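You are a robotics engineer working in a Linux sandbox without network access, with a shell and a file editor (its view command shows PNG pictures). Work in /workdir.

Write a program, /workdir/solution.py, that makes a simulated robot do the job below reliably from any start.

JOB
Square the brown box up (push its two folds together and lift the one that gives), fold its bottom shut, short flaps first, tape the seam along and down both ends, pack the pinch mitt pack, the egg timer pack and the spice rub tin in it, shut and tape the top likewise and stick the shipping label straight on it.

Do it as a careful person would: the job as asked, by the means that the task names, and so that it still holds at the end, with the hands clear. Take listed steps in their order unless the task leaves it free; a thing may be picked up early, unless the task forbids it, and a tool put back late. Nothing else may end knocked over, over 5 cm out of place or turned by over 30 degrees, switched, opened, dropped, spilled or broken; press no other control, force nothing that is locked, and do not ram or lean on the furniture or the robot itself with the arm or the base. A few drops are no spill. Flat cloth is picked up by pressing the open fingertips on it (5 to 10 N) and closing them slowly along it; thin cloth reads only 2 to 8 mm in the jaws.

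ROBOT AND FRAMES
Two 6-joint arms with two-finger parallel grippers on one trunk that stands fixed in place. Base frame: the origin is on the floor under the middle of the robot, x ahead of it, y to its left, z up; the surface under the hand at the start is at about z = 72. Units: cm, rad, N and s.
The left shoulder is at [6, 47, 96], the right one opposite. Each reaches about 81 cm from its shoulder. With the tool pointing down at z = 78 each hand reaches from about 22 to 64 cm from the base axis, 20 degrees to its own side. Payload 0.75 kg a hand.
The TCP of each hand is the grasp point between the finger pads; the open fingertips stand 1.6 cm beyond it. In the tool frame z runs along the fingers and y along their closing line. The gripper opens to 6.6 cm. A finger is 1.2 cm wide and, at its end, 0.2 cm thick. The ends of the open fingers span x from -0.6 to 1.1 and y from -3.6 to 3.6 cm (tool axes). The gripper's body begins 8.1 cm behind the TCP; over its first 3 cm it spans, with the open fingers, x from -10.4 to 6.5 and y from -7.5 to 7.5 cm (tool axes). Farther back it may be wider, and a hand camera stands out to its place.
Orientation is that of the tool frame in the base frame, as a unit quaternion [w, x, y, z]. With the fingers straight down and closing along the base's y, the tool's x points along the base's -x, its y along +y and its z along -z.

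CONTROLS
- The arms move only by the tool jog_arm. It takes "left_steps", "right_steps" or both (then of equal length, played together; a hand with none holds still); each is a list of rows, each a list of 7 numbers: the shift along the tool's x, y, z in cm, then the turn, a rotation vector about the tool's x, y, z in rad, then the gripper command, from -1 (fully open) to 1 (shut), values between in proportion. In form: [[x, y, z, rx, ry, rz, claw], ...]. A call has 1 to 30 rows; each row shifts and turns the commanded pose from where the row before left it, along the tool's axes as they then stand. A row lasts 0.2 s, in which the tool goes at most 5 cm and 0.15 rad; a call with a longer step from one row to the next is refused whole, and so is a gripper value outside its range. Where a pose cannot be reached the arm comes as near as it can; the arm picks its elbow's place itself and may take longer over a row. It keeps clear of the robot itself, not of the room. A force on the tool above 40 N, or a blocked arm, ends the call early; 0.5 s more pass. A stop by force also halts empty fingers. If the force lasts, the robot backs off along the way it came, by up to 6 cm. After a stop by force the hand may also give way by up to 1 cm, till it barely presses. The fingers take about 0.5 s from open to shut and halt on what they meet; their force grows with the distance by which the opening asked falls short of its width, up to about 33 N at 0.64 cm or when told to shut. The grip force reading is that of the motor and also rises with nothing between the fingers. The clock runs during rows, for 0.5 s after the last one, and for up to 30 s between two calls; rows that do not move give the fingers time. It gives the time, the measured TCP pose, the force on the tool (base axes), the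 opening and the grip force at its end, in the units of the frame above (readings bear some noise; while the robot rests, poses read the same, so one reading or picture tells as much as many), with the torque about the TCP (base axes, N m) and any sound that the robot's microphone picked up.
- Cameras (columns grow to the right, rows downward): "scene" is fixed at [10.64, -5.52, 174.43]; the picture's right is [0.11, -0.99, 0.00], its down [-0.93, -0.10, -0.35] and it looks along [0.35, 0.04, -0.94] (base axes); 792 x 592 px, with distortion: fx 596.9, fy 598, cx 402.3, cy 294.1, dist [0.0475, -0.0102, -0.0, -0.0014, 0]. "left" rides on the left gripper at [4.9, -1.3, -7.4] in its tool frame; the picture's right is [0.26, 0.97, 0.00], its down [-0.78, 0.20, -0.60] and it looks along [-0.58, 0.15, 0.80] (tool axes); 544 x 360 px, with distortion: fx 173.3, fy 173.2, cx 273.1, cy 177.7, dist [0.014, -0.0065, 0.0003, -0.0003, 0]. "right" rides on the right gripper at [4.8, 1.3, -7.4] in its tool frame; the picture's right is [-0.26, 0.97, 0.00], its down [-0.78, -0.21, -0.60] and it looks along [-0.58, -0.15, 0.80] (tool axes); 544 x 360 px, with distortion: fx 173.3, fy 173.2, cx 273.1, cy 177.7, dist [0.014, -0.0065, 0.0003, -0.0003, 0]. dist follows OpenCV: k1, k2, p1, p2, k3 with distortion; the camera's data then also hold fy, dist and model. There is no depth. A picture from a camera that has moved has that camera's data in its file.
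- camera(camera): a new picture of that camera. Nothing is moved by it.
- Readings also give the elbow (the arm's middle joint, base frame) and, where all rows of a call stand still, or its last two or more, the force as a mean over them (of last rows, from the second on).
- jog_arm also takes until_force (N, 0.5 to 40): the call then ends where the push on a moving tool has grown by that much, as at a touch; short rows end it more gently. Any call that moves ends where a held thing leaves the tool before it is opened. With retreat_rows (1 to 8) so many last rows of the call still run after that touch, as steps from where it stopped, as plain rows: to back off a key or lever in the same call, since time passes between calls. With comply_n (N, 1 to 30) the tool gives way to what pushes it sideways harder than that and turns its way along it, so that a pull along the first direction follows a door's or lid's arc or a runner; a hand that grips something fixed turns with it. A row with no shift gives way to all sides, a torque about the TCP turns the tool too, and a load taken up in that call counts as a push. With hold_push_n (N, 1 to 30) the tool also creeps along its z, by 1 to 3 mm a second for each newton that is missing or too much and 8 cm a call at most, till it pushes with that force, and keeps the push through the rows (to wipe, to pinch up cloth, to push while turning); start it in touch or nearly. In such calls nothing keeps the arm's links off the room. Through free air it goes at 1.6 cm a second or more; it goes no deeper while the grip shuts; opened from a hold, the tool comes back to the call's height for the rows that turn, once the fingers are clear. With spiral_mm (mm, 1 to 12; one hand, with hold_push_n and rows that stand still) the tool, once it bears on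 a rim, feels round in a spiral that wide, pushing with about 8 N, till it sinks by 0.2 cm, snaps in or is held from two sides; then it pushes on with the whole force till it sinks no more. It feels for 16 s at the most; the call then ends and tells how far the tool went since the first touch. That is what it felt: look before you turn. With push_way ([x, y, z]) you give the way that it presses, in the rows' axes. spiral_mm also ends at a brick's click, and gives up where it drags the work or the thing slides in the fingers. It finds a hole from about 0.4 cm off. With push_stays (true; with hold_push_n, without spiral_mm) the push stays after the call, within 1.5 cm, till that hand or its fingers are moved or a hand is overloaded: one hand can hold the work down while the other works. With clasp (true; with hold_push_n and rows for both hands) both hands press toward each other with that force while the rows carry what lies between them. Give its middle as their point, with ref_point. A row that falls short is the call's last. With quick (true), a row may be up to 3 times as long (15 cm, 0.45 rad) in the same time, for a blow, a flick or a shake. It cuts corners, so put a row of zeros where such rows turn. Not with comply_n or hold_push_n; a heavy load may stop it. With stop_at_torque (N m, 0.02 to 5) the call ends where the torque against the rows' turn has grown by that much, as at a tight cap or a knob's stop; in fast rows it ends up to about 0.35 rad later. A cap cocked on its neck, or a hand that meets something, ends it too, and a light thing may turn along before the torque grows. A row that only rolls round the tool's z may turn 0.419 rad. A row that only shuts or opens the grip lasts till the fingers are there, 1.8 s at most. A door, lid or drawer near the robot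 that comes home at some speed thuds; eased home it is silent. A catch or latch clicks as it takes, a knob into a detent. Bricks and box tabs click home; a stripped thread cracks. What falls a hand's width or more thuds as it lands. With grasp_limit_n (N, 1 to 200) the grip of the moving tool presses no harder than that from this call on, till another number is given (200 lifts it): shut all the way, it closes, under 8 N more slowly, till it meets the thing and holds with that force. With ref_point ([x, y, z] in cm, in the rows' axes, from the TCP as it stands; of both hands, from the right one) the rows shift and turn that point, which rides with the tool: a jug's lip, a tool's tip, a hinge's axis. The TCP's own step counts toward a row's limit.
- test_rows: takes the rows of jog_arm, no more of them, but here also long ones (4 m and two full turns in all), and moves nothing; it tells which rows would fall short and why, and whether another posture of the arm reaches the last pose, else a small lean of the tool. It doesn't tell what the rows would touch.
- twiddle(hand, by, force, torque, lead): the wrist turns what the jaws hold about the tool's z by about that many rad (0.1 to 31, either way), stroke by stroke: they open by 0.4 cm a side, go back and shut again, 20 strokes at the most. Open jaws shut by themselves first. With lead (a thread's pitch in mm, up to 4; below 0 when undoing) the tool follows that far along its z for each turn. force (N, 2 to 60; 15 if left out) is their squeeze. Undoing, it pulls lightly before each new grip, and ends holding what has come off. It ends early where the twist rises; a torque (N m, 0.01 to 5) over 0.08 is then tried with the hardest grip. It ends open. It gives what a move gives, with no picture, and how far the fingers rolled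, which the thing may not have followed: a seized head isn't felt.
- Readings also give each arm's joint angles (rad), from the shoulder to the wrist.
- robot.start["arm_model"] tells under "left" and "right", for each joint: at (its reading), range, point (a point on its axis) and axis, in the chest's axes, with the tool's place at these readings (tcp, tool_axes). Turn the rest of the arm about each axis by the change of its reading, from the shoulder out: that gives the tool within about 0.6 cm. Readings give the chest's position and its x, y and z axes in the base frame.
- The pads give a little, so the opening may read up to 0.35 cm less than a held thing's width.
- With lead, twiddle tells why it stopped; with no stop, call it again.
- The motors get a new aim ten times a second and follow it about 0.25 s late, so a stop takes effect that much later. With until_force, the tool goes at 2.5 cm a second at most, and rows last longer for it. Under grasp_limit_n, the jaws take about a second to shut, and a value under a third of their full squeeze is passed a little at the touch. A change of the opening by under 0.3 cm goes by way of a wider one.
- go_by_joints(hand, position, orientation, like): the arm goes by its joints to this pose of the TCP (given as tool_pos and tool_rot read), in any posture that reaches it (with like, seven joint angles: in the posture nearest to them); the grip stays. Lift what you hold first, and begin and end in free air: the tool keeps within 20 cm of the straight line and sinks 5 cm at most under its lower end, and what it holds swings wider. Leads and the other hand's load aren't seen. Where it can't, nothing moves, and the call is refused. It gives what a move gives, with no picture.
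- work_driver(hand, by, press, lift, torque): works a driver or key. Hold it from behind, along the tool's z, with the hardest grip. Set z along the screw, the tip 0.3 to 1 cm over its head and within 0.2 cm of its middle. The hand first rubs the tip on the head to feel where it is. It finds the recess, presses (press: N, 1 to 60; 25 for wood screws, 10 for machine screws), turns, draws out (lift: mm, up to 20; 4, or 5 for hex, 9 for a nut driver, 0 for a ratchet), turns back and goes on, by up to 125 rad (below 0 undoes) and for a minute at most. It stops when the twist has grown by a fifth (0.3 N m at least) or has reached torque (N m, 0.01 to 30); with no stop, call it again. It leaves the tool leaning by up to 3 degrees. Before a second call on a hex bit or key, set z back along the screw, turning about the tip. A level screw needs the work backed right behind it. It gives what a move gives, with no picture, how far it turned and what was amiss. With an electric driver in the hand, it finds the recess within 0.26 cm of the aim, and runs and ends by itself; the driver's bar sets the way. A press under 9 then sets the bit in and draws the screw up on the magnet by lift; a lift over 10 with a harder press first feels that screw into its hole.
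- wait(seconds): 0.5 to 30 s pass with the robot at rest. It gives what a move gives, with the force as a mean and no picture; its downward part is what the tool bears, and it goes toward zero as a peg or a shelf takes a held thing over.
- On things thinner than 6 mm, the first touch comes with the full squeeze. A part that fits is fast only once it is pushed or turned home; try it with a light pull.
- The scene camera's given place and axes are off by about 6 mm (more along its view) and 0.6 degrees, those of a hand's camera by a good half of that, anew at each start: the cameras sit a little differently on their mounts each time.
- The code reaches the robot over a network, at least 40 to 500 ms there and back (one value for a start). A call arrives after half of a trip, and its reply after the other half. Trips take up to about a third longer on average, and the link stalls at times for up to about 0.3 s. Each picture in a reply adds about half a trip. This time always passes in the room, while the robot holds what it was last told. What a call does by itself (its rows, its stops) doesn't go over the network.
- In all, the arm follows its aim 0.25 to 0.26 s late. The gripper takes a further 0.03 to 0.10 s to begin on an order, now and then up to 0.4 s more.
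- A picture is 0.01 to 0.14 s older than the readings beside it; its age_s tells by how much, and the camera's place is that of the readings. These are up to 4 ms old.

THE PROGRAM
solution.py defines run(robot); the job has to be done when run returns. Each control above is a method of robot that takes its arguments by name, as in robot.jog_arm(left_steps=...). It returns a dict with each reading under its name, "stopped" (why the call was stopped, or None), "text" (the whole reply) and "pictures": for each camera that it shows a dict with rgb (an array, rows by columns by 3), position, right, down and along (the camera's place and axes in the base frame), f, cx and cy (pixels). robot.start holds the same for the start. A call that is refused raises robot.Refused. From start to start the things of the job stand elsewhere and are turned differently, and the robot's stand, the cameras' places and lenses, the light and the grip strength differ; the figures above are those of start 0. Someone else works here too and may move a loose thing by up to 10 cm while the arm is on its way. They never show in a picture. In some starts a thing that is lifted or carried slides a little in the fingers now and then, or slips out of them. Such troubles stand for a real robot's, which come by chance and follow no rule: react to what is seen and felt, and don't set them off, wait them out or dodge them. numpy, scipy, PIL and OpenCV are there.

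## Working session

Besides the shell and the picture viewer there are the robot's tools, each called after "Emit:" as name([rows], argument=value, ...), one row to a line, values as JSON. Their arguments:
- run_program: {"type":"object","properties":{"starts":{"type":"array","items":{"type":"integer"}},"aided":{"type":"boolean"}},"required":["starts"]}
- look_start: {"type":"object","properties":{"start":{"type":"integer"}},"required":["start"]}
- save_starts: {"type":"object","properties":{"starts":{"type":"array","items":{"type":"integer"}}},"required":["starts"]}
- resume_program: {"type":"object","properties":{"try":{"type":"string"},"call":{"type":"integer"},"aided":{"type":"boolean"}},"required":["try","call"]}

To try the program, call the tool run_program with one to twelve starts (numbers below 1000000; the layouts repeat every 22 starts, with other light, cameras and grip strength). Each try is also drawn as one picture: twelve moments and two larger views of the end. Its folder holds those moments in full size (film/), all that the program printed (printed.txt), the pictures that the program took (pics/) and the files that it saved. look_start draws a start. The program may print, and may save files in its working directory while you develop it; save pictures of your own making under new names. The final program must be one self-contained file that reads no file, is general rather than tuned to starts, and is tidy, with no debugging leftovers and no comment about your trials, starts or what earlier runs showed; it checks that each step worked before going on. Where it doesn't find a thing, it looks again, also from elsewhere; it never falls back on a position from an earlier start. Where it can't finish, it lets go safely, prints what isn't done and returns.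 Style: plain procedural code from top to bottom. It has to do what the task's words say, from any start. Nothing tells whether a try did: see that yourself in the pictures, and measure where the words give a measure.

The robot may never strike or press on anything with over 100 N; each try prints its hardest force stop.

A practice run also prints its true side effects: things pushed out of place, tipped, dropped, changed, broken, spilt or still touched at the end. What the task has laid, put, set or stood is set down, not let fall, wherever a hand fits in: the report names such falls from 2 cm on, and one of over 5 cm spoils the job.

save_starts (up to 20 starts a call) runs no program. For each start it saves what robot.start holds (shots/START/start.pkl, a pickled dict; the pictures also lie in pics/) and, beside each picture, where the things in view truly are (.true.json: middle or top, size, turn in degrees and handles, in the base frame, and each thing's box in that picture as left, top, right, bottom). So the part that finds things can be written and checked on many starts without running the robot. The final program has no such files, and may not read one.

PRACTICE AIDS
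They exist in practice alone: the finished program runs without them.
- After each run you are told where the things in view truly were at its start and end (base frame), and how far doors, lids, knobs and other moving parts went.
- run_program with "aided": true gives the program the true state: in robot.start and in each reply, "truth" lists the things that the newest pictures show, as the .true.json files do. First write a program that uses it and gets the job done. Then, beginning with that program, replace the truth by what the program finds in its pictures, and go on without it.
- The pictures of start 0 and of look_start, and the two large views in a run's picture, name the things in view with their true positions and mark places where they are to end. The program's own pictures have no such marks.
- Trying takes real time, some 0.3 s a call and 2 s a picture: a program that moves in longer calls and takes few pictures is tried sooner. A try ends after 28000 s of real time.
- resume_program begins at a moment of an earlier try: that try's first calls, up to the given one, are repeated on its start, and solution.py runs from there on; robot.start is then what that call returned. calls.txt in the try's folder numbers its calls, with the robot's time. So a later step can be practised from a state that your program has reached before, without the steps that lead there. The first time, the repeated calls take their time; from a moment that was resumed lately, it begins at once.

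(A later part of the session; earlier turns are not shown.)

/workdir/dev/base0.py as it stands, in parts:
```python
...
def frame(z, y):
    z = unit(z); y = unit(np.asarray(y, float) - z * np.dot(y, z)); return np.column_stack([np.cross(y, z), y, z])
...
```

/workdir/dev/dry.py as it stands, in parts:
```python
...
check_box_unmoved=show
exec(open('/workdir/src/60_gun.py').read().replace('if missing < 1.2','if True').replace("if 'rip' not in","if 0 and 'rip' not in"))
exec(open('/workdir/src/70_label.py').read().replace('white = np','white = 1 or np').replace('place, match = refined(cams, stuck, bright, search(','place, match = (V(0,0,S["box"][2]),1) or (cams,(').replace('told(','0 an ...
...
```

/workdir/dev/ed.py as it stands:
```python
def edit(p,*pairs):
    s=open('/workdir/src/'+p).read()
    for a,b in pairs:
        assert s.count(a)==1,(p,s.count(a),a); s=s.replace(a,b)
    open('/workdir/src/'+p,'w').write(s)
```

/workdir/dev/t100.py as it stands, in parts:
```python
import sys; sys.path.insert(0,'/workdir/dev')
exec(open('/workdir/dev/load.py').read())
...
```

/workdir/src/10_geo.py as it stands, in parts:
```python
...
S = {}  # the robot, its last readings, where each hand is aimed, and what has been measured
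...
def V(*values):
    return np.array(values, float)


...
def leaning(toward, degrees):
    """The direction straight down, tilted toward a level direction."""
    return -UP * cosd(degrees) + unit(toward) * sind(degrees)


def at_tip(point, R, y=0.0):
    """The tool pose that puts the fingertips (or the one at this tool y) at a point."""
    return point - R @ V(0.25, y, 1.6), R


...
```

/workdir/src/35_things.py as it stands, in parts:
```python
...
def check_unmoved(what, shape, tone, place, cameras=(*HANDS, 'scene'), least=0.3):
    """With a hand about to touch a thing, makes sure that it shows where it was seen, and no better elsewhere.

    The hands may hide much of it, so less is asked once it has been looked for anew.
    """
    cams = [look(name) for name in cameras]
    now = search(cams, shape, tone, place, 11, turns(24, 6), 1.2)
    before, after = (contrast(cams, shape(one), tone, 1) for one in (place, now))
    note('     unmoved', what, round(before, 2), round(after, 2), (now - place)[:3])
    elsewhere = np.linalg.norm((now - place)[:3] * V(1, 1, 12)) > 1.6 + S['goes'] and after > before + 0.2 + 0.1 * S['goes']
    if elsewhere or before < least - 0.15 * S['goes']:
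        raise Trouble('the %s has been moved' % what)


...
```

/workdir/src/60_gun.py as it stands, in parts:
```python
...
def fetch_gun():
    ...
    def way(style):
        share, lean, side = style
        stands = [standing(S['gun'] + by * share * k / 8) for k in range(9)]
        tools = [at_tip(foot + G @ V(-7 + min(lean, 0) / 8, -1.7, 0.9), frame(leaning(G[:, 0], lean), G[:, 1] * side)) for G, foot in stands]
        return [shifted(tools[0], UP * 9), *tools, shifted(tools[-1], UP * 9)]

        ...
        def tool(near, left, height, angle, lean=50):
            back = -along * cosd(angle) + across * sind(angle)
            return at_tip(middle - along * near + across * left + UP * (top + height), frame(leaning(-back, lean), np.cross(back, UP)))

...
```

```bash
cd /workdir && python3 - <<'E'
import sys; sys.path.insert(0,'/workdir/dev'); from ed import edit
edit('35_things.py',("> 1.6 + S['goes'] and after","> 2.2 + S['goes'] / 2 and after"))
edit('60_gun.py',("""        tools = [at_tip(foot + G @ V(-7 + min(lean, 0) / 8, -1.7, 0.9), frame(leaning(G[:, 0], lean), G[:, 1] * side)) for G, foot in stands]
""","""        spot = V(-7 + min(lean, 0) / 8, -1.7, 0.9)
        tools = [at_tip(foot + G @ spot, frame(leaning(G[:, 0], lean), G[:, 1] * side)) for G, foot in stands]
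"""))
E
(dev/dryall > /tmp/dryall.txt 2>&1; tail -30 /tmp/dryall.txt | cut -c1-200); python3 dev/build.py; cat src/65_pack.py src/70_label.py src/90_run.py
```

```text
0 12s 2:B0.1>0.9(42,-10,-96)
1 12s 3:P1.0(38,-10,-88)
2 12s 3:P1.0(38,-13,-88)
3 14s 2:B0.8>1.0(42,-10,-78)
4 13s 2:B0.8>1.0(36,-9,-90)
5 12s 2:B-0.1>1.0(38,-7,-90)
6 13s 2:B0.8>1.0(40,-7,-90)
7 15s 2:B-0.9>0.9(34,-7,-90) B0.5>0.9(34,-7,-90)
8 12s 2:B0.4>1.0(42,-10,-96)
9 16s 2:B0.4>1.0(38,-17,-90)
10 13s 2:B-0.2>0.9(34,-16,-90)
11 11s 3:P1.0(38,-10,-88)
12 12s 2:B0.3>1.0(44,-9,-90)
13 13s 2:B-0.5>1.0(44,-12,-96) R0.3
14 15s 2:B-2.4>1.0(40,-18,-78) | 11:R0.4
15 14s 2:B-0.3>1.0(40,-17,-84) l0.5 R0.4
16 12s 3:P1.0(38,-15,-88)
17 13s 2:B-0.3>0.9(36,-15,-90) R0.5
18 13s 2:B-0.2>0.6(40,-9,-90) R0.4
19 11s 3:P1.0(38,-14,-88)
20 20s 2:B-1.1>0.6(34,-21,-90) B-4.8>0.7(34,-21,-90) l0.3 | 3:P0.7(35,-20,-82) r0.5 | 8:P0.7(37,-20,6) l0.4 R0.2 | 11:R0.3 R0.3 | 13:P0.6(35,-20,-82) r0.5
21 11s 2:B-1.9>0.9(38,-18,-90) l0.3
long lines 1 lines 2512


# ---------------------------------------------------------------- packing

# Where each thing goes: how far across the box, how high, and the hand's lean. They stay clear of the short flaps' swing.
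BERTHS = {'spice rub tin': (-3.8, 0.6, 29), 'egg timer pack': (3.8, 0.6, 28), 'pinch mitt pack': (-0.3, 4.5, 8)}


def thing_points(name, place):
    grid = V(*[(x, y, z) for x in (-0.5, 0, 0.5) for y in (-0.5, 0, 0.5) for z in (0, 1)])
    return grid * SIZES[name] @ rz(place[2]).T + place[[0, 1, 3]]


def in_box(place):
    return bool((np.abs((place - S['box'][:4])[:2] @ rz(S['box'][2])[:2, :2]) < (LONG, WIDE)).all())


def thing_grasp(name, place, lean):
    """The tool pose that holds a thing by its long sides, the hand leaning toward the thing's heading."""
    toward = rz(place[2])[:, 0]
    return at_tip(V(place[0], place[1], place[3] + SIZES[name][2] - 2.1), frame(leaning(-toward, lean), np.cross(toward, UP)))


def best_grasp(hand, name, place, leans):
    """The ease of the best way for a hand to take a thing, the turn of the thing's heading for it, and the hand's lean."""
    blocks = room([name])
    return max((ease(hand, from_above(thing_grasp(name, place + V(0, 0, by, 0), lean)), blocks, 6.6)[0] - 0.002 * abs(lean), by, lean)
               for by in np.radians(range(0, 360, 30 if 'tin' in name else 180)) for lean in leans)


def take_thing(hand, name, lean):
    """Picks a thing up, with this lean of the hand."""
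    by = V(0, 0, 0, 0)

    def above(place):
        note_thing(name, place)
        score, by[2], _ = best_grasp(hand, name, place, [lean])
        if score <= 0:
            raise Trouble('the %s hand cannot get at the %s' % (hand, name))
        return ease(hand, from_above(thing_grasp(name, place + by, lean)), room([name]), 6.6)[1], 6.6

    place = hover_over(name, hand, above, find_thing, S[name], name) + by
    tool = thing_grasp(name, place, lean)
    move(**{hand: shifted(tool, UP * 3.5)}, step=1.5)
    settle(hand, within=0.12)
    seen = find_thing([look(hand)], place, 12, name)
    if seen is None and not S['goes']:
        raise Trouble('the %s does not show between the fingers' % name)
    if seen is not None and np.hypot(*(seen - place)[:2]) > 1.5:
        raise Trouble('the %s has been moved' % name)
    move(**{hand: tool}, step=1)
    set_grip(hand, 0)
    show('at thing', [hand])
    check_grip(hand, name, SIZES[name][1] - 0.7, SIZES[name][1] + 0.3)
    del S['room'][name]
    S['held'][hand] = (thing_points(name, place) - tool[0]) @ tool[1]
    S['put back'][hand] = lambda: set_thing(hand, name, place, lean)
    move(**{hand: shifted(tool, UP * 8)}, step=1.5)
    check_grip(hand, name, SIZES[name][1] - 0.7, SIZES[name][1] + 0.3)


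def set_thing(hand, name, place, lean, height=9):
    """Sets the held thing down, coming from a height."""
    way = from_above(thing_grasp(name, place + V(0, 0, 0, 0.15), lean), height)
    travel(hand, ease(hand, way)[1])
    settle(hand)
    check_grip(hand, name, SIZES[name][1] - 0.7, SIZES[name][1] + 0.3)
    if in_box(place):
        check_box_unmoved()
    move(**{hand: shifted(way[1], UP * 1.5)}, step=1.5)
    move(**{hand: way[1]}, step=0.5, until_force=20)
    show('set', [hand])
    forget_load(hand)
    set_grip(hand, 6.6)
    note_thing(name, place)
    move(**{hand: way[0]}, step=1.5)


def relay_plan(hand, name):
    """How easily a hand can set a thing down where the right takes it well, that place, and the hand's lean."""
    blocks, best = room([name]), (0, None, None)
    leans = {lean: best_grasp(hand, name, S[name], [lean])[0] for lean in (0, 15, 30, 42, -15, 55, -30)}
    if max(leans.values()) <= 0.03:
        return best
    for x, y in sorted(itertools.product(range(30, 52, 3), range(-15, 13, 3)), key=lambda p: np.hypot(p[0] - 36, p[1] + 2)):
        for heading in np.radians(range(0, 360, 30)):
            spot = V(x, y, heading, TABLE)
            on_table = cv2.pointPolygonTest(S['known table'], (x, y), True) > 4
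            if not on_table or clearance(thing_points(name, spot), room([name, 'table'])) < 1.5:
                continue
            takes = best_grasp('right', name, spot, [BERTHS[name][2]])[0]
            for lean, picks in leans.items():
                if min(takes, picks) > best[0] + 0.03:
                    sets = ease(hand, from_above(thing_grasp(name, spot, lean)), blocks, 6.6)[0]
                    best = max(best, (min(takes, picks, sets), spot, lean), key=lambda entry: entry[0])
        if best[0] > min(0.48, max(leans.values()) - 0.04):
            break
    note('   relay', name, best)
    return best


def berth(name, box):
    """A thing's place in the box. The hand leans toward the box's middle."""
    middle, _, across = box_axes(box)
    side, height, _ = BERTHS[name]
    return V(*(middle + across * side)[:2], box[2] - np.sign(side) * np.pi / 2, TABLE + height)


def make_room_to_pack():
    """Slides the open box to the right, so that things can be passed from hand to hand on the table beside it."""
    def ease_at(place):
        ways = [from_above(thing_grasp(name, berth(name, place), BERTHS[name][2]), 21 - BERTHS[name][1]) for name in BERTHS]
        return min(ease('right', way, room(['box']), 6.6)[0] + 0.3 for way in ways)

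    if S['goes']:
        find_box((S['box'], S['stance']))
    tray = footprint(S['tray'], TRAY[0] / 2, TRAY[0] / 2, TRAY[1] / 2)[:, 1].min()
    wanted = min(tray - 27, -17, *[S[name][1] - 20 for name in SIZES if name in S['room']])
    bring_box(best_place(V(38, wanted, 0), (36, 38), range(-32, -14), (0,), ease_at, 3.5), 2, 6)


def put_in(name):
    """Puts a thing in the box; if the right hand cannot take it well where it stands, it is set down elsewhere first."""
    lean = BERTHS[name][2]
    direct = best_grasp('right', name, S[name], [lean])[0]
    if direct < 0.45:
        (score, spot, first_lean), hand = max(((relay_plan(hand, name), hand) for hand in HANDS), key=lambda plan: plan[0][0])
        if score > max(direct, 0):
            park(HANDS[hand == 'left'])
            take_thing(hand, name, first_lean)
            set_thing(hand, name, spot, first_lean)
    park('left')
    take_thing('right', name, lean)
    set_thing('right', name, berth(name, S['box']), lean, 21 - BERTHS[name][1])
    state('packed', 'right', 'scene')
    told(name, S[name])
    if contrast([look('right')], thing_shape(name, creases=False)(S[name]), TONES[name]) < 0.25:
        raise Trouble('the %s does not show in the box' % name)


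def look_things_over(name):
    """Finds a thing anew, and with it the tray and the other things that are still to be packed."""
    note_thing(name, look_for(name, 'left' if S[name][1] > 0 else 'right', find_thing, S[name], 14, name))
    cams = [watch('left', standing(S['tray'])[1], 29)]
    for other in SIZES:
        place = find_thing(cams, S[other], 14, other) if other != name and other in S['room'] else None
        if place is not None:
            note_thing(other, place)
    place = find_tray(cams + [look('scene')], S['tray'], 6)
    if place is not None:
        note_tray(place)


def pack(name):
    if S['goes']:
        look_things_over(name)
    if not in_box(S[name]):
        if S['goes']:
            make_room_to_pack()
        put_in(name)
    del S['room'][name]


# ---------------------------------------------------------------- the label

def label_grasp(point, heading, style):
    """The tool pose that pinches the near end of a label at a point, one finger above it and one below."""
    swing, side = style
    return at_tip(point, rz(heading) @ ry(np.radians(22)) @ frame(rz(np.radians(swing))[:, 0], UP * side))


def peeling_way(place, style):
    R, middle = standing(place, LABEL_HEIGHT)
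    pinch = label_grasp(middle - R[:, 0] * 4.0, place[2], style)
    pulls = ((0, 0), (3, 1), (7, 3), (14, 8))
    return [shifted(pinch, -pinch[1][:, 2] * 5)] + [shifted(pinch, UP * up - R[:, 0] * back) for back, up in pulls]


def label_spot(side):
    """The middle of the label on the right (-1) or the left (1) flap."""
    middle, _, across = box_axes(S['box'])
    return middle + across * side * 3.7 + UP * (RIMS['upright'] + 0.1)


def laying_way(side, style, askew=0.0):
    """Tool poses that lower the held end of a label, so far askew in the fingers, while its far end rests on the box."""
    along = box_axes(S['box'])[1]
    return [label_grasp(label_spot(side) + along * (5.7 - np.sqrt(10.1 ** 2 - h * h)) + UP * h, S['box'][2] - askew, style)
            for h in (7, 6, 5, 4, 3, 2, 1, 0.6)]


def hanging_label(place):
    """The shape of the label as it droops from fingertips at a place."""
    line = np.cumsum([V(-1.6, 0, 0.84)] + [V(cosd(slope), 0, -sind(slope)) * 2.28 for slope in (22, 32, 37, 38, 38)], 0)
    ring = np.vstack([line - V(0, 3.8, 0), line[::-1] + V(0, 3.8, 0)])
    return drawn(edge_points(ring_edges(ring), 0.45), *standing(place, place[3] - TABLE))


def label_askew(side):
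    """Makes sure that the label hangs from the left fingers. Returns by how much it is turned from the box's seam."""
    (_, along, across), start = box_axes(S['box']), np.insert(tip('left'), 2, S['box'][2])
    patch = V(*[tip('left') + along * a + across * b - UP * 0.45 * a for a in range(1, 8) for b in range(-2, 3)])
    white = 0.0
    for heading in (-90, -60):
        cams = [watch('right', label_spot(side) + UP * 3, 20, heading)]
        white = max(white, np.mean(sample((1 - CARD(cams[0])).astype(np.float32) * bright(cams[0]), project(cams[0], patch))))
        place = search(cams, hanging_label, bright, start, 2.5, turns(24, 4), 0.5)
        place, match = refined(cams, hanging_label, bright, place, (1, 1, 0.1, 0.5), 0.5)
        note('   label in hand', white, gap('left'), match, np.degrees(place[2] - start[2]))
        if white > 0.35 and match > 0.75:
            return place[2] - start[2]
    if white < 0.35:
        raise Trouble('the label is not in the hand')
    return 0.0


def take_label():
    """Pinches the label's free end with the left hand, peels it off the feeder and holds it over the box."""
    park('right')
    place = look_for('label', 'left', find_label, S['label'], 12)
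    note_label(place)
    styles = [(swing, side) for swing in (-30, -38, -45, -20, -53) for side in (1, -1)]
    style, q = choose('left', lambda style: peeling_way(place, style) + laying_way(0, style), styles, ['label', 'box'], 2.6)
    way = peeling_way(place, style)
    travel('left', q, 2.6)
    settle('left')
    check_unmoved('label feeder', feeder_shape, dim, place, ['left'], -0.1)
    move(left=way[1], step=0.8)
    settle('left')
    set_grip('left', 0)
    move(left=way[2:4], step=0.5)
    move(left=way[4], step=1)
    side = -1 if ease('left', laying_way(-1, style))[0] > 0.3 else 1
    move(left=laying_way(side, style)[0], step=2)
    settle('left')
    S['laying'] = side, style, label_askew(side)
    p, R = aim('left')
    S['held']['left'] = (hanging_label(np.insert(tip('left'), 2, S['box'][2]))[0][::3] - p) @ R


def stick_label():
    """Lays the label along the box and presses it on with the right hand."""
    if S['goes']:
        find_box((S['box'], S['stance']))
    spot, (_, along, across) = label_spot(S['laying'][0]), box_axes(S['box'])

    def dab(ahead, height):
        return at_tip(spot + along * ahead + UP * height, frame(leaning(across, 25), along))

    def stuck(place):
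        return drawn(LABEL_EDGES, *standing(place, spot[2] - TABLE))

    if 'left' in S['held']:
        way = laying_way(*S['laying'])
        travel('left', way[0])
        check_box_unmoved()
        settle('left')
        forget_load('left')
        move(left=way[1:], step=0.4)
    travel('right', dab(2.5, 5), 2.4)
    settle('right')
    press_down('right', dab(2.5, 0), 7)
    if gap('left') < 0.5:
        set_grip('left', 1.0)
        move(left=shifted(aim('left'), -along * 4 + UP * 0.8), step=0.3)
        move(left=shifted(aim('left'), -along * 2 + across * 16 + UP * 8), step=1.5)
    park('left')
    for last, ahead in ((2.5, 0), (0, -3.4), (-3.4, 3.4)):
        move(right=[dab(last, 2), dab(ahead, 2)], step=1)
        press_down('right', dab(ahead, 0), 7)
    move(right=dab(3.4, 8), step=1)
    cams = [watch('right', spot, 18, -90), look('scene')]
    place, match = refined(cams, stuck, bright, search(cams, stuck, bright, V(*spot[:2], S['box'][2]), 4, turns(24, 4), 0.5))
    told('label', place, match, contrast(cams, stuck(place), bright), *(place[:2] - spot[:2]), np.degrees(place[2] - S['box'][2]))
    if match < 0.5 or abs(place[2] - S['box'][2]) > np.radians(8):
        raise Trouble('the label is not straight on the box')


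# ---------------------------------------------------------------- the job

STEPS = (('find the flat box', measure_arms),
         ('find the other things', find_everything),
         ('square the box up', open_box),
         ('stand the box upside down', stand_upside_down),
         ('fold the short bottom flaps', fold_short_flaps),
         ('fold the long bottom flaps', fold_long_flaps),
         ('tape the bottom', tape_seam),
         ('turn the box on its end', stand_on_end),
         ('stand the box upright', stand_upright),
         ('make room for packing', make_room_to_pack),
         ('pack the spice rub tin', lambda: pack('spice rub tin')),
         ('pack the egg timer pack', lambda: pack('egg timer pack')),
         ('pack the pinch mitt pack', lambda: pack('pinch mitt pack')),
         ('fold the short top flaps', fold_short_flaps),
         ('fold the long top flaps', fold_long_flaps),
         ('tape the top', tape_seam),
         ('peel the label off', take_label),
         ('stick the label on', stick_label))


def succeeds(action):
    """Runs an action and tells whether it went through; prints what was amiss."""
    try:
        action()
    except Exception as trouble:
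        print('Trouble:', trouble)
        note('TROUBLE', H['n'], type(trouble).__name__, trouble, [(f.name, f.lineno) for f in traceback.extract_tb(sys.exc_info()[2])[2:]])
        return False
    return True


def draw_back(hand):
    """Opens a hand that carries nothing, and takes it back and up from what it touches."""
    take_stock(hand)
    if hand in S['put back'] and gap(hand) < 0.5:
        forget_load(hand)
    if hand not in S['held']:
        set_grip(hand, min(6.6, gap(hand) + 1.5))
    p, R = aim(hand)
    back = p - R[:, 2] * 3 * (hand not in S['held']) + UP * 2
    for goal in (back + UP * 10, back + UP * 5, back):
        if follow(hand, straight({hand: (p, R)}, {hand: [(goal, R)]}, 1.5, 0.1)[hand], S['aim'][hand]):
            return move(**{hand: [(back, R), (goal, R)]}, step=1.5)


def back_off():
    """Gets both hands clear and puts back what they hold."""
    for hand in HANDS:
        succeeds(lambda: draw_back(hand))
    for hand in sorted(HANDS, key=lambda hand: hand in S['put back']):
        for _ in range(2):
            succeeds(S['put back'].get(hand, lambda: None))
        succeeds(lambda: park(hand))


def let_go(hand):
    """Lowers what a hand still holds until it rests on something, and lets go of it."""
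    touch(hand, UP * (TABLE + 1 - tip(hand)[2]), 5)
    forget_load(hand)
    set_grip(hand, 6.6)
    draw_back(hand)
    park(hand)


def run(robot):
    begin(robot)
    for number, (what, step) in enumerate(STEPS):
        for S['goes'] in range(4):
            if succeeds(step):
                break
            back_off()
        else:
            for hand in list(S['held']):
                succeeds(lambda: let_go(hand))
            print('Not done:', '; '.join(what for what, _ in STEPS[number:]))
            return
    for hand in HANDS:
        succeeds(lambda: park(hand))
    print('The box is packed, taped and labelled.')
```

```bash
cd /workdir && awk 'length>140 {print FILENAME": "FNR": "$0}' solution.py
```

```text
solution.py: 1998:                 [tool(6, 0, 4, first), tool(6, 9, 4, first, dip), tool(3, 11, 4, 60, dip), tool(0, 5.8, 3, second), tool(0, 5.8, 0, second)])
```

```bash
cd /workdir && python3 - <<'E'
import sys; sys.path.insert(0,'/workdir/dev'); from ed import edit
edit('60_gun.py',("tool(3, 11, 4, 60, dip), tool(0, 5.8, 3, second)","tool(3, 11, 4, 60, dip),\n                 tool(0, 5.8, 3, second)"))
E
python3 dev/build.py; cp solution.py dev/final_111.py
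```

```text
long lines 0 lines 2513
```

Emit:
run_program(starts=[352,353,357,359,360,362,364,366,370,371,372,373])

```text
start 352: the program ran to its end; ended at 1488 s after 668 calls; force stops 0; side effects: none; picture: runs/111_start352/film.png
truly, at the start (base frame, cm): brown box middle [42.2, -10.6, 72.2], turned -104.0 degrees; pinch mitt pack middle [43.0, 27.9, 74.4], turned 145.0 degrees; brown box inside top [37.9, -9.4, 80.3], turned -104.0 degrees; egg timer pack middle [38.3, 20.2, 74.2], turned 148.0 degrees; spice rub tin middle [33.5, 12.4, 74.4], turned 148.0 degrees; shipping label middle [68.7, 14.6, 79.5], turned -86.0 degrees; prize tray middle [38.3, 20.2, 72.4], turned 148.0 degrees; brown box front bottom flap middle [33.3, -8.3, 72.2], turned to -0.0 degrees (shut 90.0, open 0.0); brown box left bottom flap middle [34.7, -4.5, 72.8], turned to 0.0 degrees (shut 90.0, open 0.0); brown box left wall middle [43.2, -6.7, 72.8], turned to 2.0 degrees (shut 90.0, open 0.0); brown box back bottom flap middle [29.3, -23.7, 73.1], turned to 0.0 degrees (shut 90.0, open 0.0); brown box back wall middle [38.2, -26.0, 73.1], turned to 178.0 degrees (shut 90.0, open 0.0); brown box left top flap middle [51.7, -8.9, 72.8], turned to 0.0 degrees (shut 90.0, open 0.0); brown box front top flap middle [51.0, -12.8, 72.2], turned to 0.0 degrees (shut 90.0, open 0.0); brown box back top flap middle [47.0, -28.3, 73.1], turned to 0.0 degrees (shut 90.0, open 0.0); label feeder middle [71.3, 14.8, 75.7], turned -86.0 degrees
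truly, at the end (base frame, cm): brown box middle [40.9, -22.1, 77.2], turned -176.0 degrees; shipping label middle [40.0, -9.9, 82.5], turned -87.0 degrees; brown box front top flap middle [40.6, -18.0, 82.3], turned to 90.1 degrees (shut 90.0, open 0.0); brown box right top flap middle [32.2, -14.5, 81.9], turned to 90.0 degrees (shut 90.0, open 0.0); brown box right wall middle [28.1, -14.8, 77.2], turned to 89.9 degrees (shut 90.0, open 0.0); brown box back top flap middle [39.9, -9.8, 82.3], turned to 90.3 degrees (shut 90.0, open 0.0); red tape gun middle [41.5, -45.6, 74.9], turned -16.0 degrees; brown box left top flap middle [48.3, -13.3, 81.9], turned to 90.0 degrees (shut 90.0, open 0.0); prize tray middle [38.3, 20.2, 72.4], turned 148.0 degrees; brown box back wall middle [39.7, -5.7, 77.2], turned to 90.1 degrees (shut 90.0, open 0.0); brown box left wall middle [52.4, -13.0, 77.2], turned to 89.9 degrees (shut 90.0, open 0.0)
truly, parts that move: brown box front bottom flap turns from 90 (shut) to 0 (open) degrees: -0 at the start, -0.1 to 90.3 on the way, 90 at the end; brown box left bottom flap turns from 90 (shut) to 0 (open) degrees: 0 at the start, 0 to 136.3 on the way, 89.7 at the end; brown box left wall turns from 90 (shut) to 0 (open) degrees: 2 at the start, 2 to 135 on the way, 89.9 at the end; brown box back bottom flap turns from 90 (shut) to 0 (open) degrees: 0 at the start, -7.2 to 90.3 on the way, 90 at the end; brown box back wall turns from 90 (shut) to 0 (open) degrees: 178 at the start, 45 to 178 on the way, 90.1 at the end; brown box left top flap turns from 90 (shut) to 0 (open) degrees: 0 at the start, 0 to 136.1 on the way, 90 at the end; brown box front top flap turns from 90 (shut) to 0 (open) degrees: 0 at the start, -2.3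 to 90.3 on the way, 90.1 at the end; brown box back top flap turns from 90 (shut) to 0 (open) degrees: 0 at the start, -0.4 to 90.3 on the way, 90.3 at the end
The box is packed, taped and labelled.

start 353: the program ran to its end; ended at 1643 s after 678 calls; force stops 0; side effects: none; picture: runs/111_start353/film.png
truly, at the start (base frame, cm): brown box middle [39.4, -10.2, 72.2], turned -76.0 degrees; pinch mitt pack middle [34.1, 19.3, 74.4], turned -40.0 degrees; brown box inside top [35.0, -11.2, 80.3], turned -76.0 degrees; egg timer pack middle [39.4, 26.6, 74.2], turned -36.0 degrees; spice rub tin middle [44.9, 34.0, 74.4], turned -36.0 degrees; shipping label middle [63.0, 20.2, 79.5], turned -68.0 degrees; prize tray middle [39.4, 26.6, 72.4], turned -36.0 degrees; brown box left bottom flap middle [29.9, -8.3, 72.8], turned to 0.0 degrees (shut 90.0, open 0.0); brown box front bottom flap middle [30.5, -12.3, 72.2], turned to 0.0 degrees (shut 90.0, open 0.0); brown box left wall middle [38.4, -6.3, 72.8], turned to 2.0 degrees (shut 90.0, open 0.0); label feeder middle [65.4, 21.1, 75.7], turned -68.0 degrees; brown box left top flap middle [46.9, -4.2, 72.8], turned to 0.0 degrees (shut 90.0, open 0.0); brown box back bottom flap middle [34.3, -27.9, 73.1], turned to 0.0 degrees (shut 90.0, open 0.0); brown box front top flap middle [48.2, -8.0, 72.2], turned to 0.0 degrees (shut 90.0, open 0.0); brown box back wall middle [43.1, -25.7, 73.1], turned to 178.0 degrees (shut 90.0, open 0.0); brown box right bottom flap middle [35.6, -31.7, 72.5], turned to -0.0 degrees (shut 90.0, open 0.0)
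truly, at the end (base frame, cm): brown box middle [42.2, -23.1, 77.2], turned -176.0 degrees; shipping label middle [41.1, -10.7, 82.5], turned -87.0 degrees; brown box front top flap middle [41.9, -19.1, 82.3], turned to 90.1 degrees (shut 90.0, open 0.0); brown box right top flap middle [33.5, -15.5, 81.9], turned to 90.0 degrees (shut 90.0, open 0.0); brown box right wall middle [29.5, -15.7, 77.2], turned to 89.8 degrees (shut 90.0, open 0.0); brown box back top flap middle [41.4, -10.8, 82.3], turned to 90.3 degrees (shut 90.0, open 0.0); prize tray middle [39.4, 26.6, 72.4], turned -36.0 degrees; brown box left top flap middle [49.7, -14.4, 81.9], turned to 90.0 degrees (shut 90.0, open 0.0); brown box front bottom flap middle [41.9, -19.1, 72.2], turned to 90.0 degrees (shut 90.0, open 0.0); red tape gun middle [44.9, -52.2, 74.9], turned 16.0 degrees; brown box back wall middle [41.1, -6.8, 77.2], turned to 90.2 degrees (shut 90.0, open 0.0); brown box left wall middle [53.8, -14.2, 77.2], turned to 89.8 degrees (shut 90.0, open 0.0)
truly, parts that move: brown box left bottom flap turns from 90 (shut) to 0 (open) degrees: 0 at the start, 0 to 137.2 on the way, 89.7 at the end; brown box front bottom flap turns from 90 (shut) to 0 (open) degrees: 0 at the start, -1.6 to 90.3 on the way, 90 at the end; brown box left wall turns from 90 (shut) to 0 (open) degrees: 2 at the start, 2 to 135 on the way, 89.8 at the end; brown box left top flap turns from 90 (shut) to 0 (open) degrees: 0 at the start, 0 to 136.5 on the way, 90 at the end; brown box back bottom flap turns from 90 (shut) to 0 (open) degrees: 0 at the start, -8 to 90.3 on the way, 90 at the end; brown box front top flap turns from 90 (shut) to 0 (open) degrees: 0 at the start, -0.6 to 90.3 on the way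, 90.1 at the end; brown box back wall turns from 90 (shut) to 0 (open) degrees: 178 at the start, 45 to 178 on the way, 90.2 at the end; brown box right bottom flap turns from 90 (shut) to 0 (open) degrees: -0 at the start, -0 to 135.7 on the way, 89.7 at the end
Trouble: the pinch mitt pack has been moved
The box is packed, taped and labelled.

start 357: the program ran to its end; ended at 1634 s after 669 calls; force stops 0; side effects: none; picture: runs/111_start357/film.png
truly, at the start (base frame, cm): brown box middle [39.8, -8.2, 72.2], turned -87.0 degrees; pinch mitt pack middle [47.1, 19.1, 74.4], turned 32.0 degrees; brown box inside top [35.3, -8.4, 80.3], turned -87.0 degrees; egg timer pack middle [41.8, 26.4, 74.2], turned 36.0 degrees; spice rub tin middle [36.4, 33.8, 74.4], turned 36.0 degrees; shipping label middle [63.7, 25.6, 79.5], turned -73.0 degrees; brown box left bottom flap middle [30.8, -4.6, 72.8], turned to 0.0 degrees (shut 90.0, open 0.0); brown box front bottom flap middle [30.6, -8.7, 72.2], turned to 0.0 degrees (shut 90.0, open 0.0); brown box left wall middle [39.5, -4.1, 72.8], turned to 2.0 degrees (shut 90.0, open 0.0); prize tray middle [41.8, 26.4, 72.4], turned 36.0 degrees; brown box left top flap middle [48.3, -3.7, 72.8], turned to 0.0 degrees (shut 90.0, open 0.0); brown box back bottom flap middle [31.5, -24.6, 73.1], turned to 0.0 degrees (shut 90.0, open 0.0); brown box front top flap middle [48.9, -7.6, 72.2], turned to 0.0 degrees (shut 90.0, open 0.0); brown box back wall middle [40.7, -24.1, 73.1], turned to 178.0 degrees (shut 90.0, open 0.0); label feeder middle [66.2, 26.4, 75.7], turned -73.0 degrees; brown box back top flap middle [49.8, -23.6, 73.1], turned to 0.0 degrees (shut 90.0, open 0.0)
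truly, at the end (base frame, cm): brown box middle [41.8, -22.4, 77.2], turned -175.0 degrees; shipping label middle [40.9, -10.4, 82.5], turned -85.0 degrees; brown box front top flap middle [41.4, -18.4, 82.3], turned to 90.1 degrees (shut 90.0, open 0.0); brown box right top flap middle [33.0, -15.0, 81.9], turned to 90.0 degrees (shut 90.0, open 0.0); brown box right wall middle [29.0, -15.3, 77.2], turned to 89.9 degrees (shut 90.0, open 0.0); red tape gun middle [40.3, -44.7, 74.9], turned 1.0 degrees; brown box back top flap middle [40.8, -10.2, 82.3], turned to 90.3 degrees (shut 90.0, open 0.0); prize tray middle [41.8, 26.4, 72.4], turned 36.0 degrees; brown box left top flap middle [49.2, -13.6, 81.9], turned to 90.0 degrees (shut 90.0, open 0.0); brown box back wall middle [40.4, -6.1, 77.2], turned to 90.1 degrees (shut 90.0, open 0.0); brown box left wall middle [53.2, -13.3, 77.2], turned to 89.9 degrees (shut 90.0, open 0.0)
truly, parts that move: brown box left bottom flap turns from 90 (shut) to 0 (open) degrees: 0 at the start, 0 to 136.4 on the way, 89.8 at the end; brown box front bottom flap turns from 90 (shut) to 0 (open) degrees: 0 at the start, 0 to 90.3 on the way, 90 at the end; brown box left wall turns from 90 (shut) to 0 (open) degrees: 2 at the start, 2 to 135 on the way, 89.9 at the end; brown box left top flap turns from 90 (shut) to 0 (open) degrees: 0 at the start, 0 to 136.6 on the way, 90 at the end; brown box back bottom flap turns from 90 (shut) to 0 (open) degrees: 0 at the start, -8.4 to 90.3 on the way, 90 at the end; brown box front top flap turns from 90 (shut) to 0 (open) degrees: 0 at the start, -1.2 to 90.3 on the way, 90.1 at the end; brown box back wall turns from 90 (shut) to 0 (open) degrees: 178 at the start, 45 to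 178 on the way, 90.1 at the end; brown box back top flap turns from 90 (shut) to 0 (open) degrees: 0 at the start, -1.3 to 90.3 on the way, 90.3 at the end
The box is packed, taped and labelled.

start 359: the program ran to its end; ended at 1636 s after 650 calls; force stops 0; side effects: none; picture: runs/111_start359/film.png
truly, at the start (base frame, cm): brown box middle [42.1, -8.7, 72.2], turned -81.0 degrees; pinch mitt pack middle [48.2, 15.9, 74.4], turned 35.0 degrees; brown box inside top [37.7, -9.4, 80.3], turned -81.0 degrees; egg timer pack middle [42.6, 23.0, 74.2], turned 38.0 degrees; spice rub tin middle [37.0, 30.2, 74.4], turned 38.0 degrees; shipping label middle [66.0, 17.3, 79.5], turned -78.0 degrees; brown box left bottom flap middle [32.8, -6.1, 72.8], turned to 0.0 degrees (shut 90.0, open 0.0); brown box front bottom flap middle [33.1, -10.2, 72.2], turned to 0.0 degrees (shut 90.0, open 0.0); brown box left wall middle [41.4, -4.7, 72.8], turned to 2.0 degrees (shut 90.0, open 0.0); prize tray middle [42.6, 23.0, 72.4], turned 38.0 degrees; brown box back bottom flap middle [35.6, -25.9, 73.1], turned to 0.0 degrees (shut 90.0, open 0.0); brown box left top flap middle [50.1, -3.3, 72.8], turned to 0.0 degrees (shut 90.0, open 0.0); brown box front top flap middle [51.1, -7.2, 72.2], turned to 0.0 degrees (shut 90.0, open 0.0); brown box back wall middle [44.7, -24.5, 73.1], turned to 178.0 degrees (shut 90.0, open 0.0); brown box right bottom flap middle [36.7, -29.8, 72.5], turned to -0.0 degrees (shut 90.0, open 0.0); label feeder middle [68.5, 17.9, 75.7], turned -78.0 degrees
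truly, at the end (base frame, cm): brown box middle [41.5, -22.8, 77.2], turned -179.0 degrees; shipping label middle [41.0, -10.3, 82.5], turned -89.0 degrees; brown box front top flap middle [41.4, -18.7, 82.3], turned to 90.1 degrees (shut 90.0, open 0.0); brown box right top flap middle [33.2, -14.7, 81.9], turned to 90.0 degrees (shut 90.0, open 0.0); brown box right wall middle [29.1, -14.8, 77.2], turned to 89.9 degrees (shut 90.0, open 0.0); brown box back top flap middle [41.2, -10.5, 82.3], turned to 90.3 degrees (shut 90.0, open 0.0); red tape gun middle [43.2, -43.4, 74.9], turned 19.0 degrees; prize tray middle [42.6, 23.0, 72.4], turned 38.0 degrees; brown box front bottom flap middle [41.4, -18.7, 72.2], turned to 90.0 degrees (shut 90.0, open 0.0); brown box back wall middle [41.1, -6.4, 77.2], turned to 90.1 degrees (shut 90.0, open 0.0); brown box left wall middle [53.5, -14.3, 77.2], turned to 89.9 degrees (shut 90.0, open 0.0)
truly, parts that move: brown box left bottom flap turns from 90 (shut) to 0 (open) degrees: 0 at the start, 0 to 136.6 on the way, 89.7 at the end; brown box front bottom flap turns from 90 (shut) to 0 (open) degrees: 0 at the start, 0 to 90.3 on the way, 90 at the end; brown box left wall turns from 90 (shut) to 0 (open) degrees: 2 at the start, 2 to 135 on the way, 89.9 at the end; brown box back bottom flap turns from 90 (shut) to 0 (open) degrees: 0 at the start, -7 to 90.3 on the way, 90 at the end; brown box left top flap turns from 90 (shut) to 0 (open) degrees: 0 at the start, 0 to 136.3 on the way, 90 at the end; brown box front top flap turns from 90 (shut) to 0 (open) degrees: 0 at the start, -1.9 to 90.3 on the way, 90.1 at the end; brown box back wall turns from 90 (shut) to 0 (open) degrees: 178 at the start, 45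 to 178 on the way, 90.1 at the end; brown box right bottom flap turns from 90 (shut) to 0 (open) degrees: -0 at the start, -0 to 135.9 on the way, 89.7 at the end
The box is packed, taped and labelled.

start 360: the program ran to its end; ended at 1610 s after 673 calls; force stops 0; side effects: none; picture: runs/111_start360/film.png
truly, at the start (base frame, cm): brown box middle [43.7, -8.9, 72.2], turned -87.0 degrees; pinch mitt pack middle [44.3, 13.6, 74.4], turned 19.0 degrees; brown box inside top [39.2, -9.1, 80.3], turned -87.0 degrees; egg timer pack middle [40.7, 21.9, 74.2], turned 23.0 degrees; spice rub tin middle [37.2, 30.3, 74.4], turned 23.0 degrees; shipping label middle [67.0, 22.5, 79.5], turned -112.0 degrees; brown box left wall middle [43.5, -4.9, 72.8], turned to 2.0 degrees (shut 90.0, open 0.0); brown box left bottom flap middle [34.7, -5.3, 72.8], turned to 0.0 degrees (shut 90.0, open 0.0); brown box front bottom flap middle [34.6, -9.4, 72.2], turned to 0.0 degrees (shut 90.0, open 0.0); brown box left top flap middle [52.2, -4.4, 72.8], turned to 0.0 degrees (shut 90.0, open 0.0); brown box back wall middle [44.5, -24.9, 73.1], turned to 178.0 degrees (shut 90.0, open 0.0); brown box front top flap middle [52.8, -8.4, 72.2], turned to 0.0 degrees (shut 90.0, open 0.0); brown box back bottom flap middle [35.4, -25.3, 73.1], turned to 0.0 degrees (shut 90.0, open 0.0); brown box back top flap middle [53.7, -24.4, 73.1], turned to 0.0 degrees (shut 90.0, open 0.0); brown box right wall middle [44.8, -28.9, 72.5], turned to 2.0 degrees (shut 90.0, open 0.0); brown box right bottom flap middle [36.0, -29.3, 72.5], turned to -0.0 degrees (shut 90.0, open 0.0)
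truly, at the end (base frame, cm): brown box middle [41.7, -22.3, 77.2], turned -175.0 degrees; shipping label middle [40.3, -10.5, 82.5], turned -84.0 degrees; brown box front top flap middle [41.3, -18.3, 82.3], turned to 90.1 degrees (shut 90.0, open 0.0); brown box right top flap middle [32.8, -14.9, 81.9], turned to 90.0 degrees (shut 90.0, open 0.0); brown box right wall middle [28.8, -15.3, 77.2], turned to 89.9 degrees (shut 90.0, open 0.0); brown box back top flap middle [40.5, -10.1, 82.3], turned to 90.3 degrees (shut 90.0, open 0.0); red tape gun middle [43.1, -46.8, 74.9], turned -16.0 degrees; prize tray middle [40.7, 21.9, 72.4], turned 23.0 degrees; brown box front bottom flap middle [41.3, -18.3, 72.2], turned to 90.0 degrees (shut 90.0, open 0.0); brown box back wall middle [40.2, -6.0, 77.2], turned to 90.1 degrees (shut 90.0, open 0.0)
truly, parts that move: brown box left wall turns from 90 (shut) to 0 (open) degrees: 2 at the start, 2 to 135 on the way, 89.9 at the end; brown box left bottom flap turns from 90 (shut) to 0 (open) degrees: 0 at the start, 0 to 136.7 on the way, 89.7 at the end; brown box front bottom flap turns from 90 (shut) to 0 (open) degrees: 0 at the start, -0.2 to 90.3 on the way, 90 at the end; brown box left top flap turns from 90 (shut) to 0 (open) degrees: 0 at the start, 0 to 136.2 on the way, 90 at the end; brown box back wall turns from 90 (shut) to 0 (open) degrees: 178 at the start, 45 to 178 on the way, 90.1 at the end; brown box front top flap turns from 90 (shut) to 0 (open) degrees: 0 at the start, -0.8 to 90.3 on the way, 90.1 at the end; brown box back bottom flap turns from 90 (shut) to 0 (open) degrees: 0 at the start, -7.7 to 90.3 on the way, 90 at the end; brown box back top flap turns from 90 (shut) to 0 (open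) degrees: 0 at the start, -0.7 to 90.3 on the way, 90.3 at the end
The box is packed, taped and labelled.

start 362: the program ran to its end; ended at 1599 s after 666 calls; force stops 0; side effects: none; picture: runs/111_start362/film.png
truly, at the start (base frame, cm): brown box middle [31.2, -16.4, 72.2], turned -64.0 degrees; pinch mitt pack middle [45.2, 24.9, 74.4], turned 136.0 degrees; brown box inside top [27.2, -18.3, 80.3], turned -64.0 degrees; egg timer pack middle [39.4, 18.0, 74.2], turned 140.0 degrees; spice rub tin middle [33.4, 11.0, 74.4], turned 140.0 degrees; shipping label middle [61.3, 15.7, 79.5], turned -102.0 degrees; prize tray middle [39.4, 18.0, 72.4], turned 140.0 degrees; brown box left wall middle [29.5, -12.8, 72.8], turned to 2.0 degrees (shut 90.0, open 0.0); brown box left top flap middle [37.4, -9.0, 72.8], turned to 0.0 degrees (shut 90.0, open 0.0); brown box left bottom flap middle [21.6, -16.5, 72.8], turned to 0.0 degrees (shut 90.0, open 0.0); brown box front top flap middle [39.5, -12.4, 72.2], turned to 0.0 degrees (shut 90.0, open 0.0); brown box front bottom flap middle [23.0, -20.3, 72.2], turned to 0.0 degrees (shut 90.0, open 0.0); brown box back wall middle [38.1, -30.8, 73.1], turned to 178.0 degrees (shut 90.0, open 0.0); brown box back top flap middle [46.4, -26.9, 73.1], turned to 0.0 degrees (shut 90.0, open 0.0); brown box back bottom flap middle [29.9, -34.7, 73.1], turned to 0.0 degrees (shut 90.0, open 0.0); brown box right wall middle [39.9, -34.4, 72.5], turned to 2.0 degrees (shut 90.0, open 0.0)
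truly, at the end (base frame, cm): brown box middle [41.6, -21.9, 77.2], turned -175.0 degrees; shipping label middle [41.1, -16.9, 82.5], turned -85.0 degrees; brown box front top flap middle [41.3, -17.9, 82.3], turned to 90.3 degrees (shut 90.0, open 0.0); brown box right top flap middle [32.8, -14.4, 81.9], turned to 90.0 degrees (shut 90.0, open 0.0); brown box right wall middle [28.8, -14.7, 77.2], turned to 89.8 degrees (shut 90.0, open 0.0); brown box back top flap middle [40.6, -9.7, 82.3], turned to 90.1 degrees (shut 90.0, open 0.0); red tape gun middle [39.5, -53.8, 74.9], turned 23.0 degrees; prize tray middle [39.4, 18.0, 72.4], turned 140.0 degrees; brown box front bottom flap middle [41.3, -17.9, 72.2], turned to 90.0 degrees (shut 90.0, open 0.0); brown box back wall middle [40.2, -5.6, 77.2], turned to 90.2 degrees (shut 90.0, open 0.0); brown box left wall middle [53.1, -12.8, 77.2], turned to 89.8 degrees (shut 90.0, open 0.0)
truly, parts that move: brown box left wall turns from 90 (shut) to 0 (open) degrees: 2 at the start, 2 to 135 on the way, 89.8 at the end; brown box left top flap turns from 90 (shut) to 0 (open) degrees: 0 at the start, 0 to 137 on the way, 90 at the end; brown box left bottom flap turns from 90 (shut) to 0 (open) degrees: 0 at the start, 0 to 136.9 on the way, 89.7 at the end; brown box front top flap turns from 90 (shut) to 0 (open) degrees: 0 at the start, -1.3 to 90.3 on the way, 90.3 at the end; brown box front bottom flap turns from 90 (shut) to 0 (open) degrees: 0 at the start, -1.3 to 90.3 on the way, 90 at the end; brown box back wall turns from 90 (shut) to 0 (open) degrees: 178 at the start, 45 to 178 on the way, 90.2 at the end; brown box back top flap turns from 90 (shut) to 0 (open) degrees: 0 at the start, -1.6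 to 90.3 on the way, 90.1 at the end; brown box back bottom flap turns from 90 (shut) to 0 (open) degrees: 0 at the start, -8.6 to 90.3 on the way, 90 at the end
The box is packed, taped and labelled.

start 364: the program ran to its end; ended at 1652 s after 688 calls; force stops 0; side effects: none; picture: runs/111_start364/film.png
truly, at the start (base frame, cm): brown box middle [47.3, -7.3, 72.2], turned -91.0 degrees; pinch mitt pack middle [34.5, 31.2, 74.4], turned -147.0 degrees; brown box inside top [42.9, -7.2, 80.3], turned -91.0 degrees; egg timer pack middle [39.9, 24.0, 74.2], turned -144.0 degrees; spice rub tin middle [45.3, 16.5, 74.4], turned -144.0 degrees; shipping label middle [63.6, 13.2, 79.5], turned -77.0 degrees; prize tray middle [39.9, 24.0, 72.4], turned -144.0 degrees; brown box left bottom flap middle [38.6, -3.1, 72.8], turned to 0.0 degrees (shut 90.0, open 0.0); brown box front bottom flap middle [38.2, -7.1, 72.2], turned to 0.0 degrees (shut 90.0, open 0.0); brown box back bottom flap middle [38.0, -23.1, 73.1], turned to 0.0 degrees (shut 90.0, open 0.0); brown box left wall middle [47.4, -3.2, 72.8], turned to 2.0 degrees (shut 90.0, open 0.0); brown box back wall middle [47.1, -23.2, 73.1], turned to 178.0 degrees (shut 90.0, open 0.0); brown box left top flap middle [56.1, -3.4, 72.8], turned to 0.0 degrees (shut 90.0, open 0.0); brown box front top flap middle [56.5, -7.4, 72.2], turned to 0.0 degrees (shut 90.0, open 0.0); label feeder middle [66.1, 13.8, 75.7], turned -77.0 degrees; brown box back top flap middle [56.2, -23.4, 73.1], turned to 0.0 degrees (shut 90.0, open 0.0)
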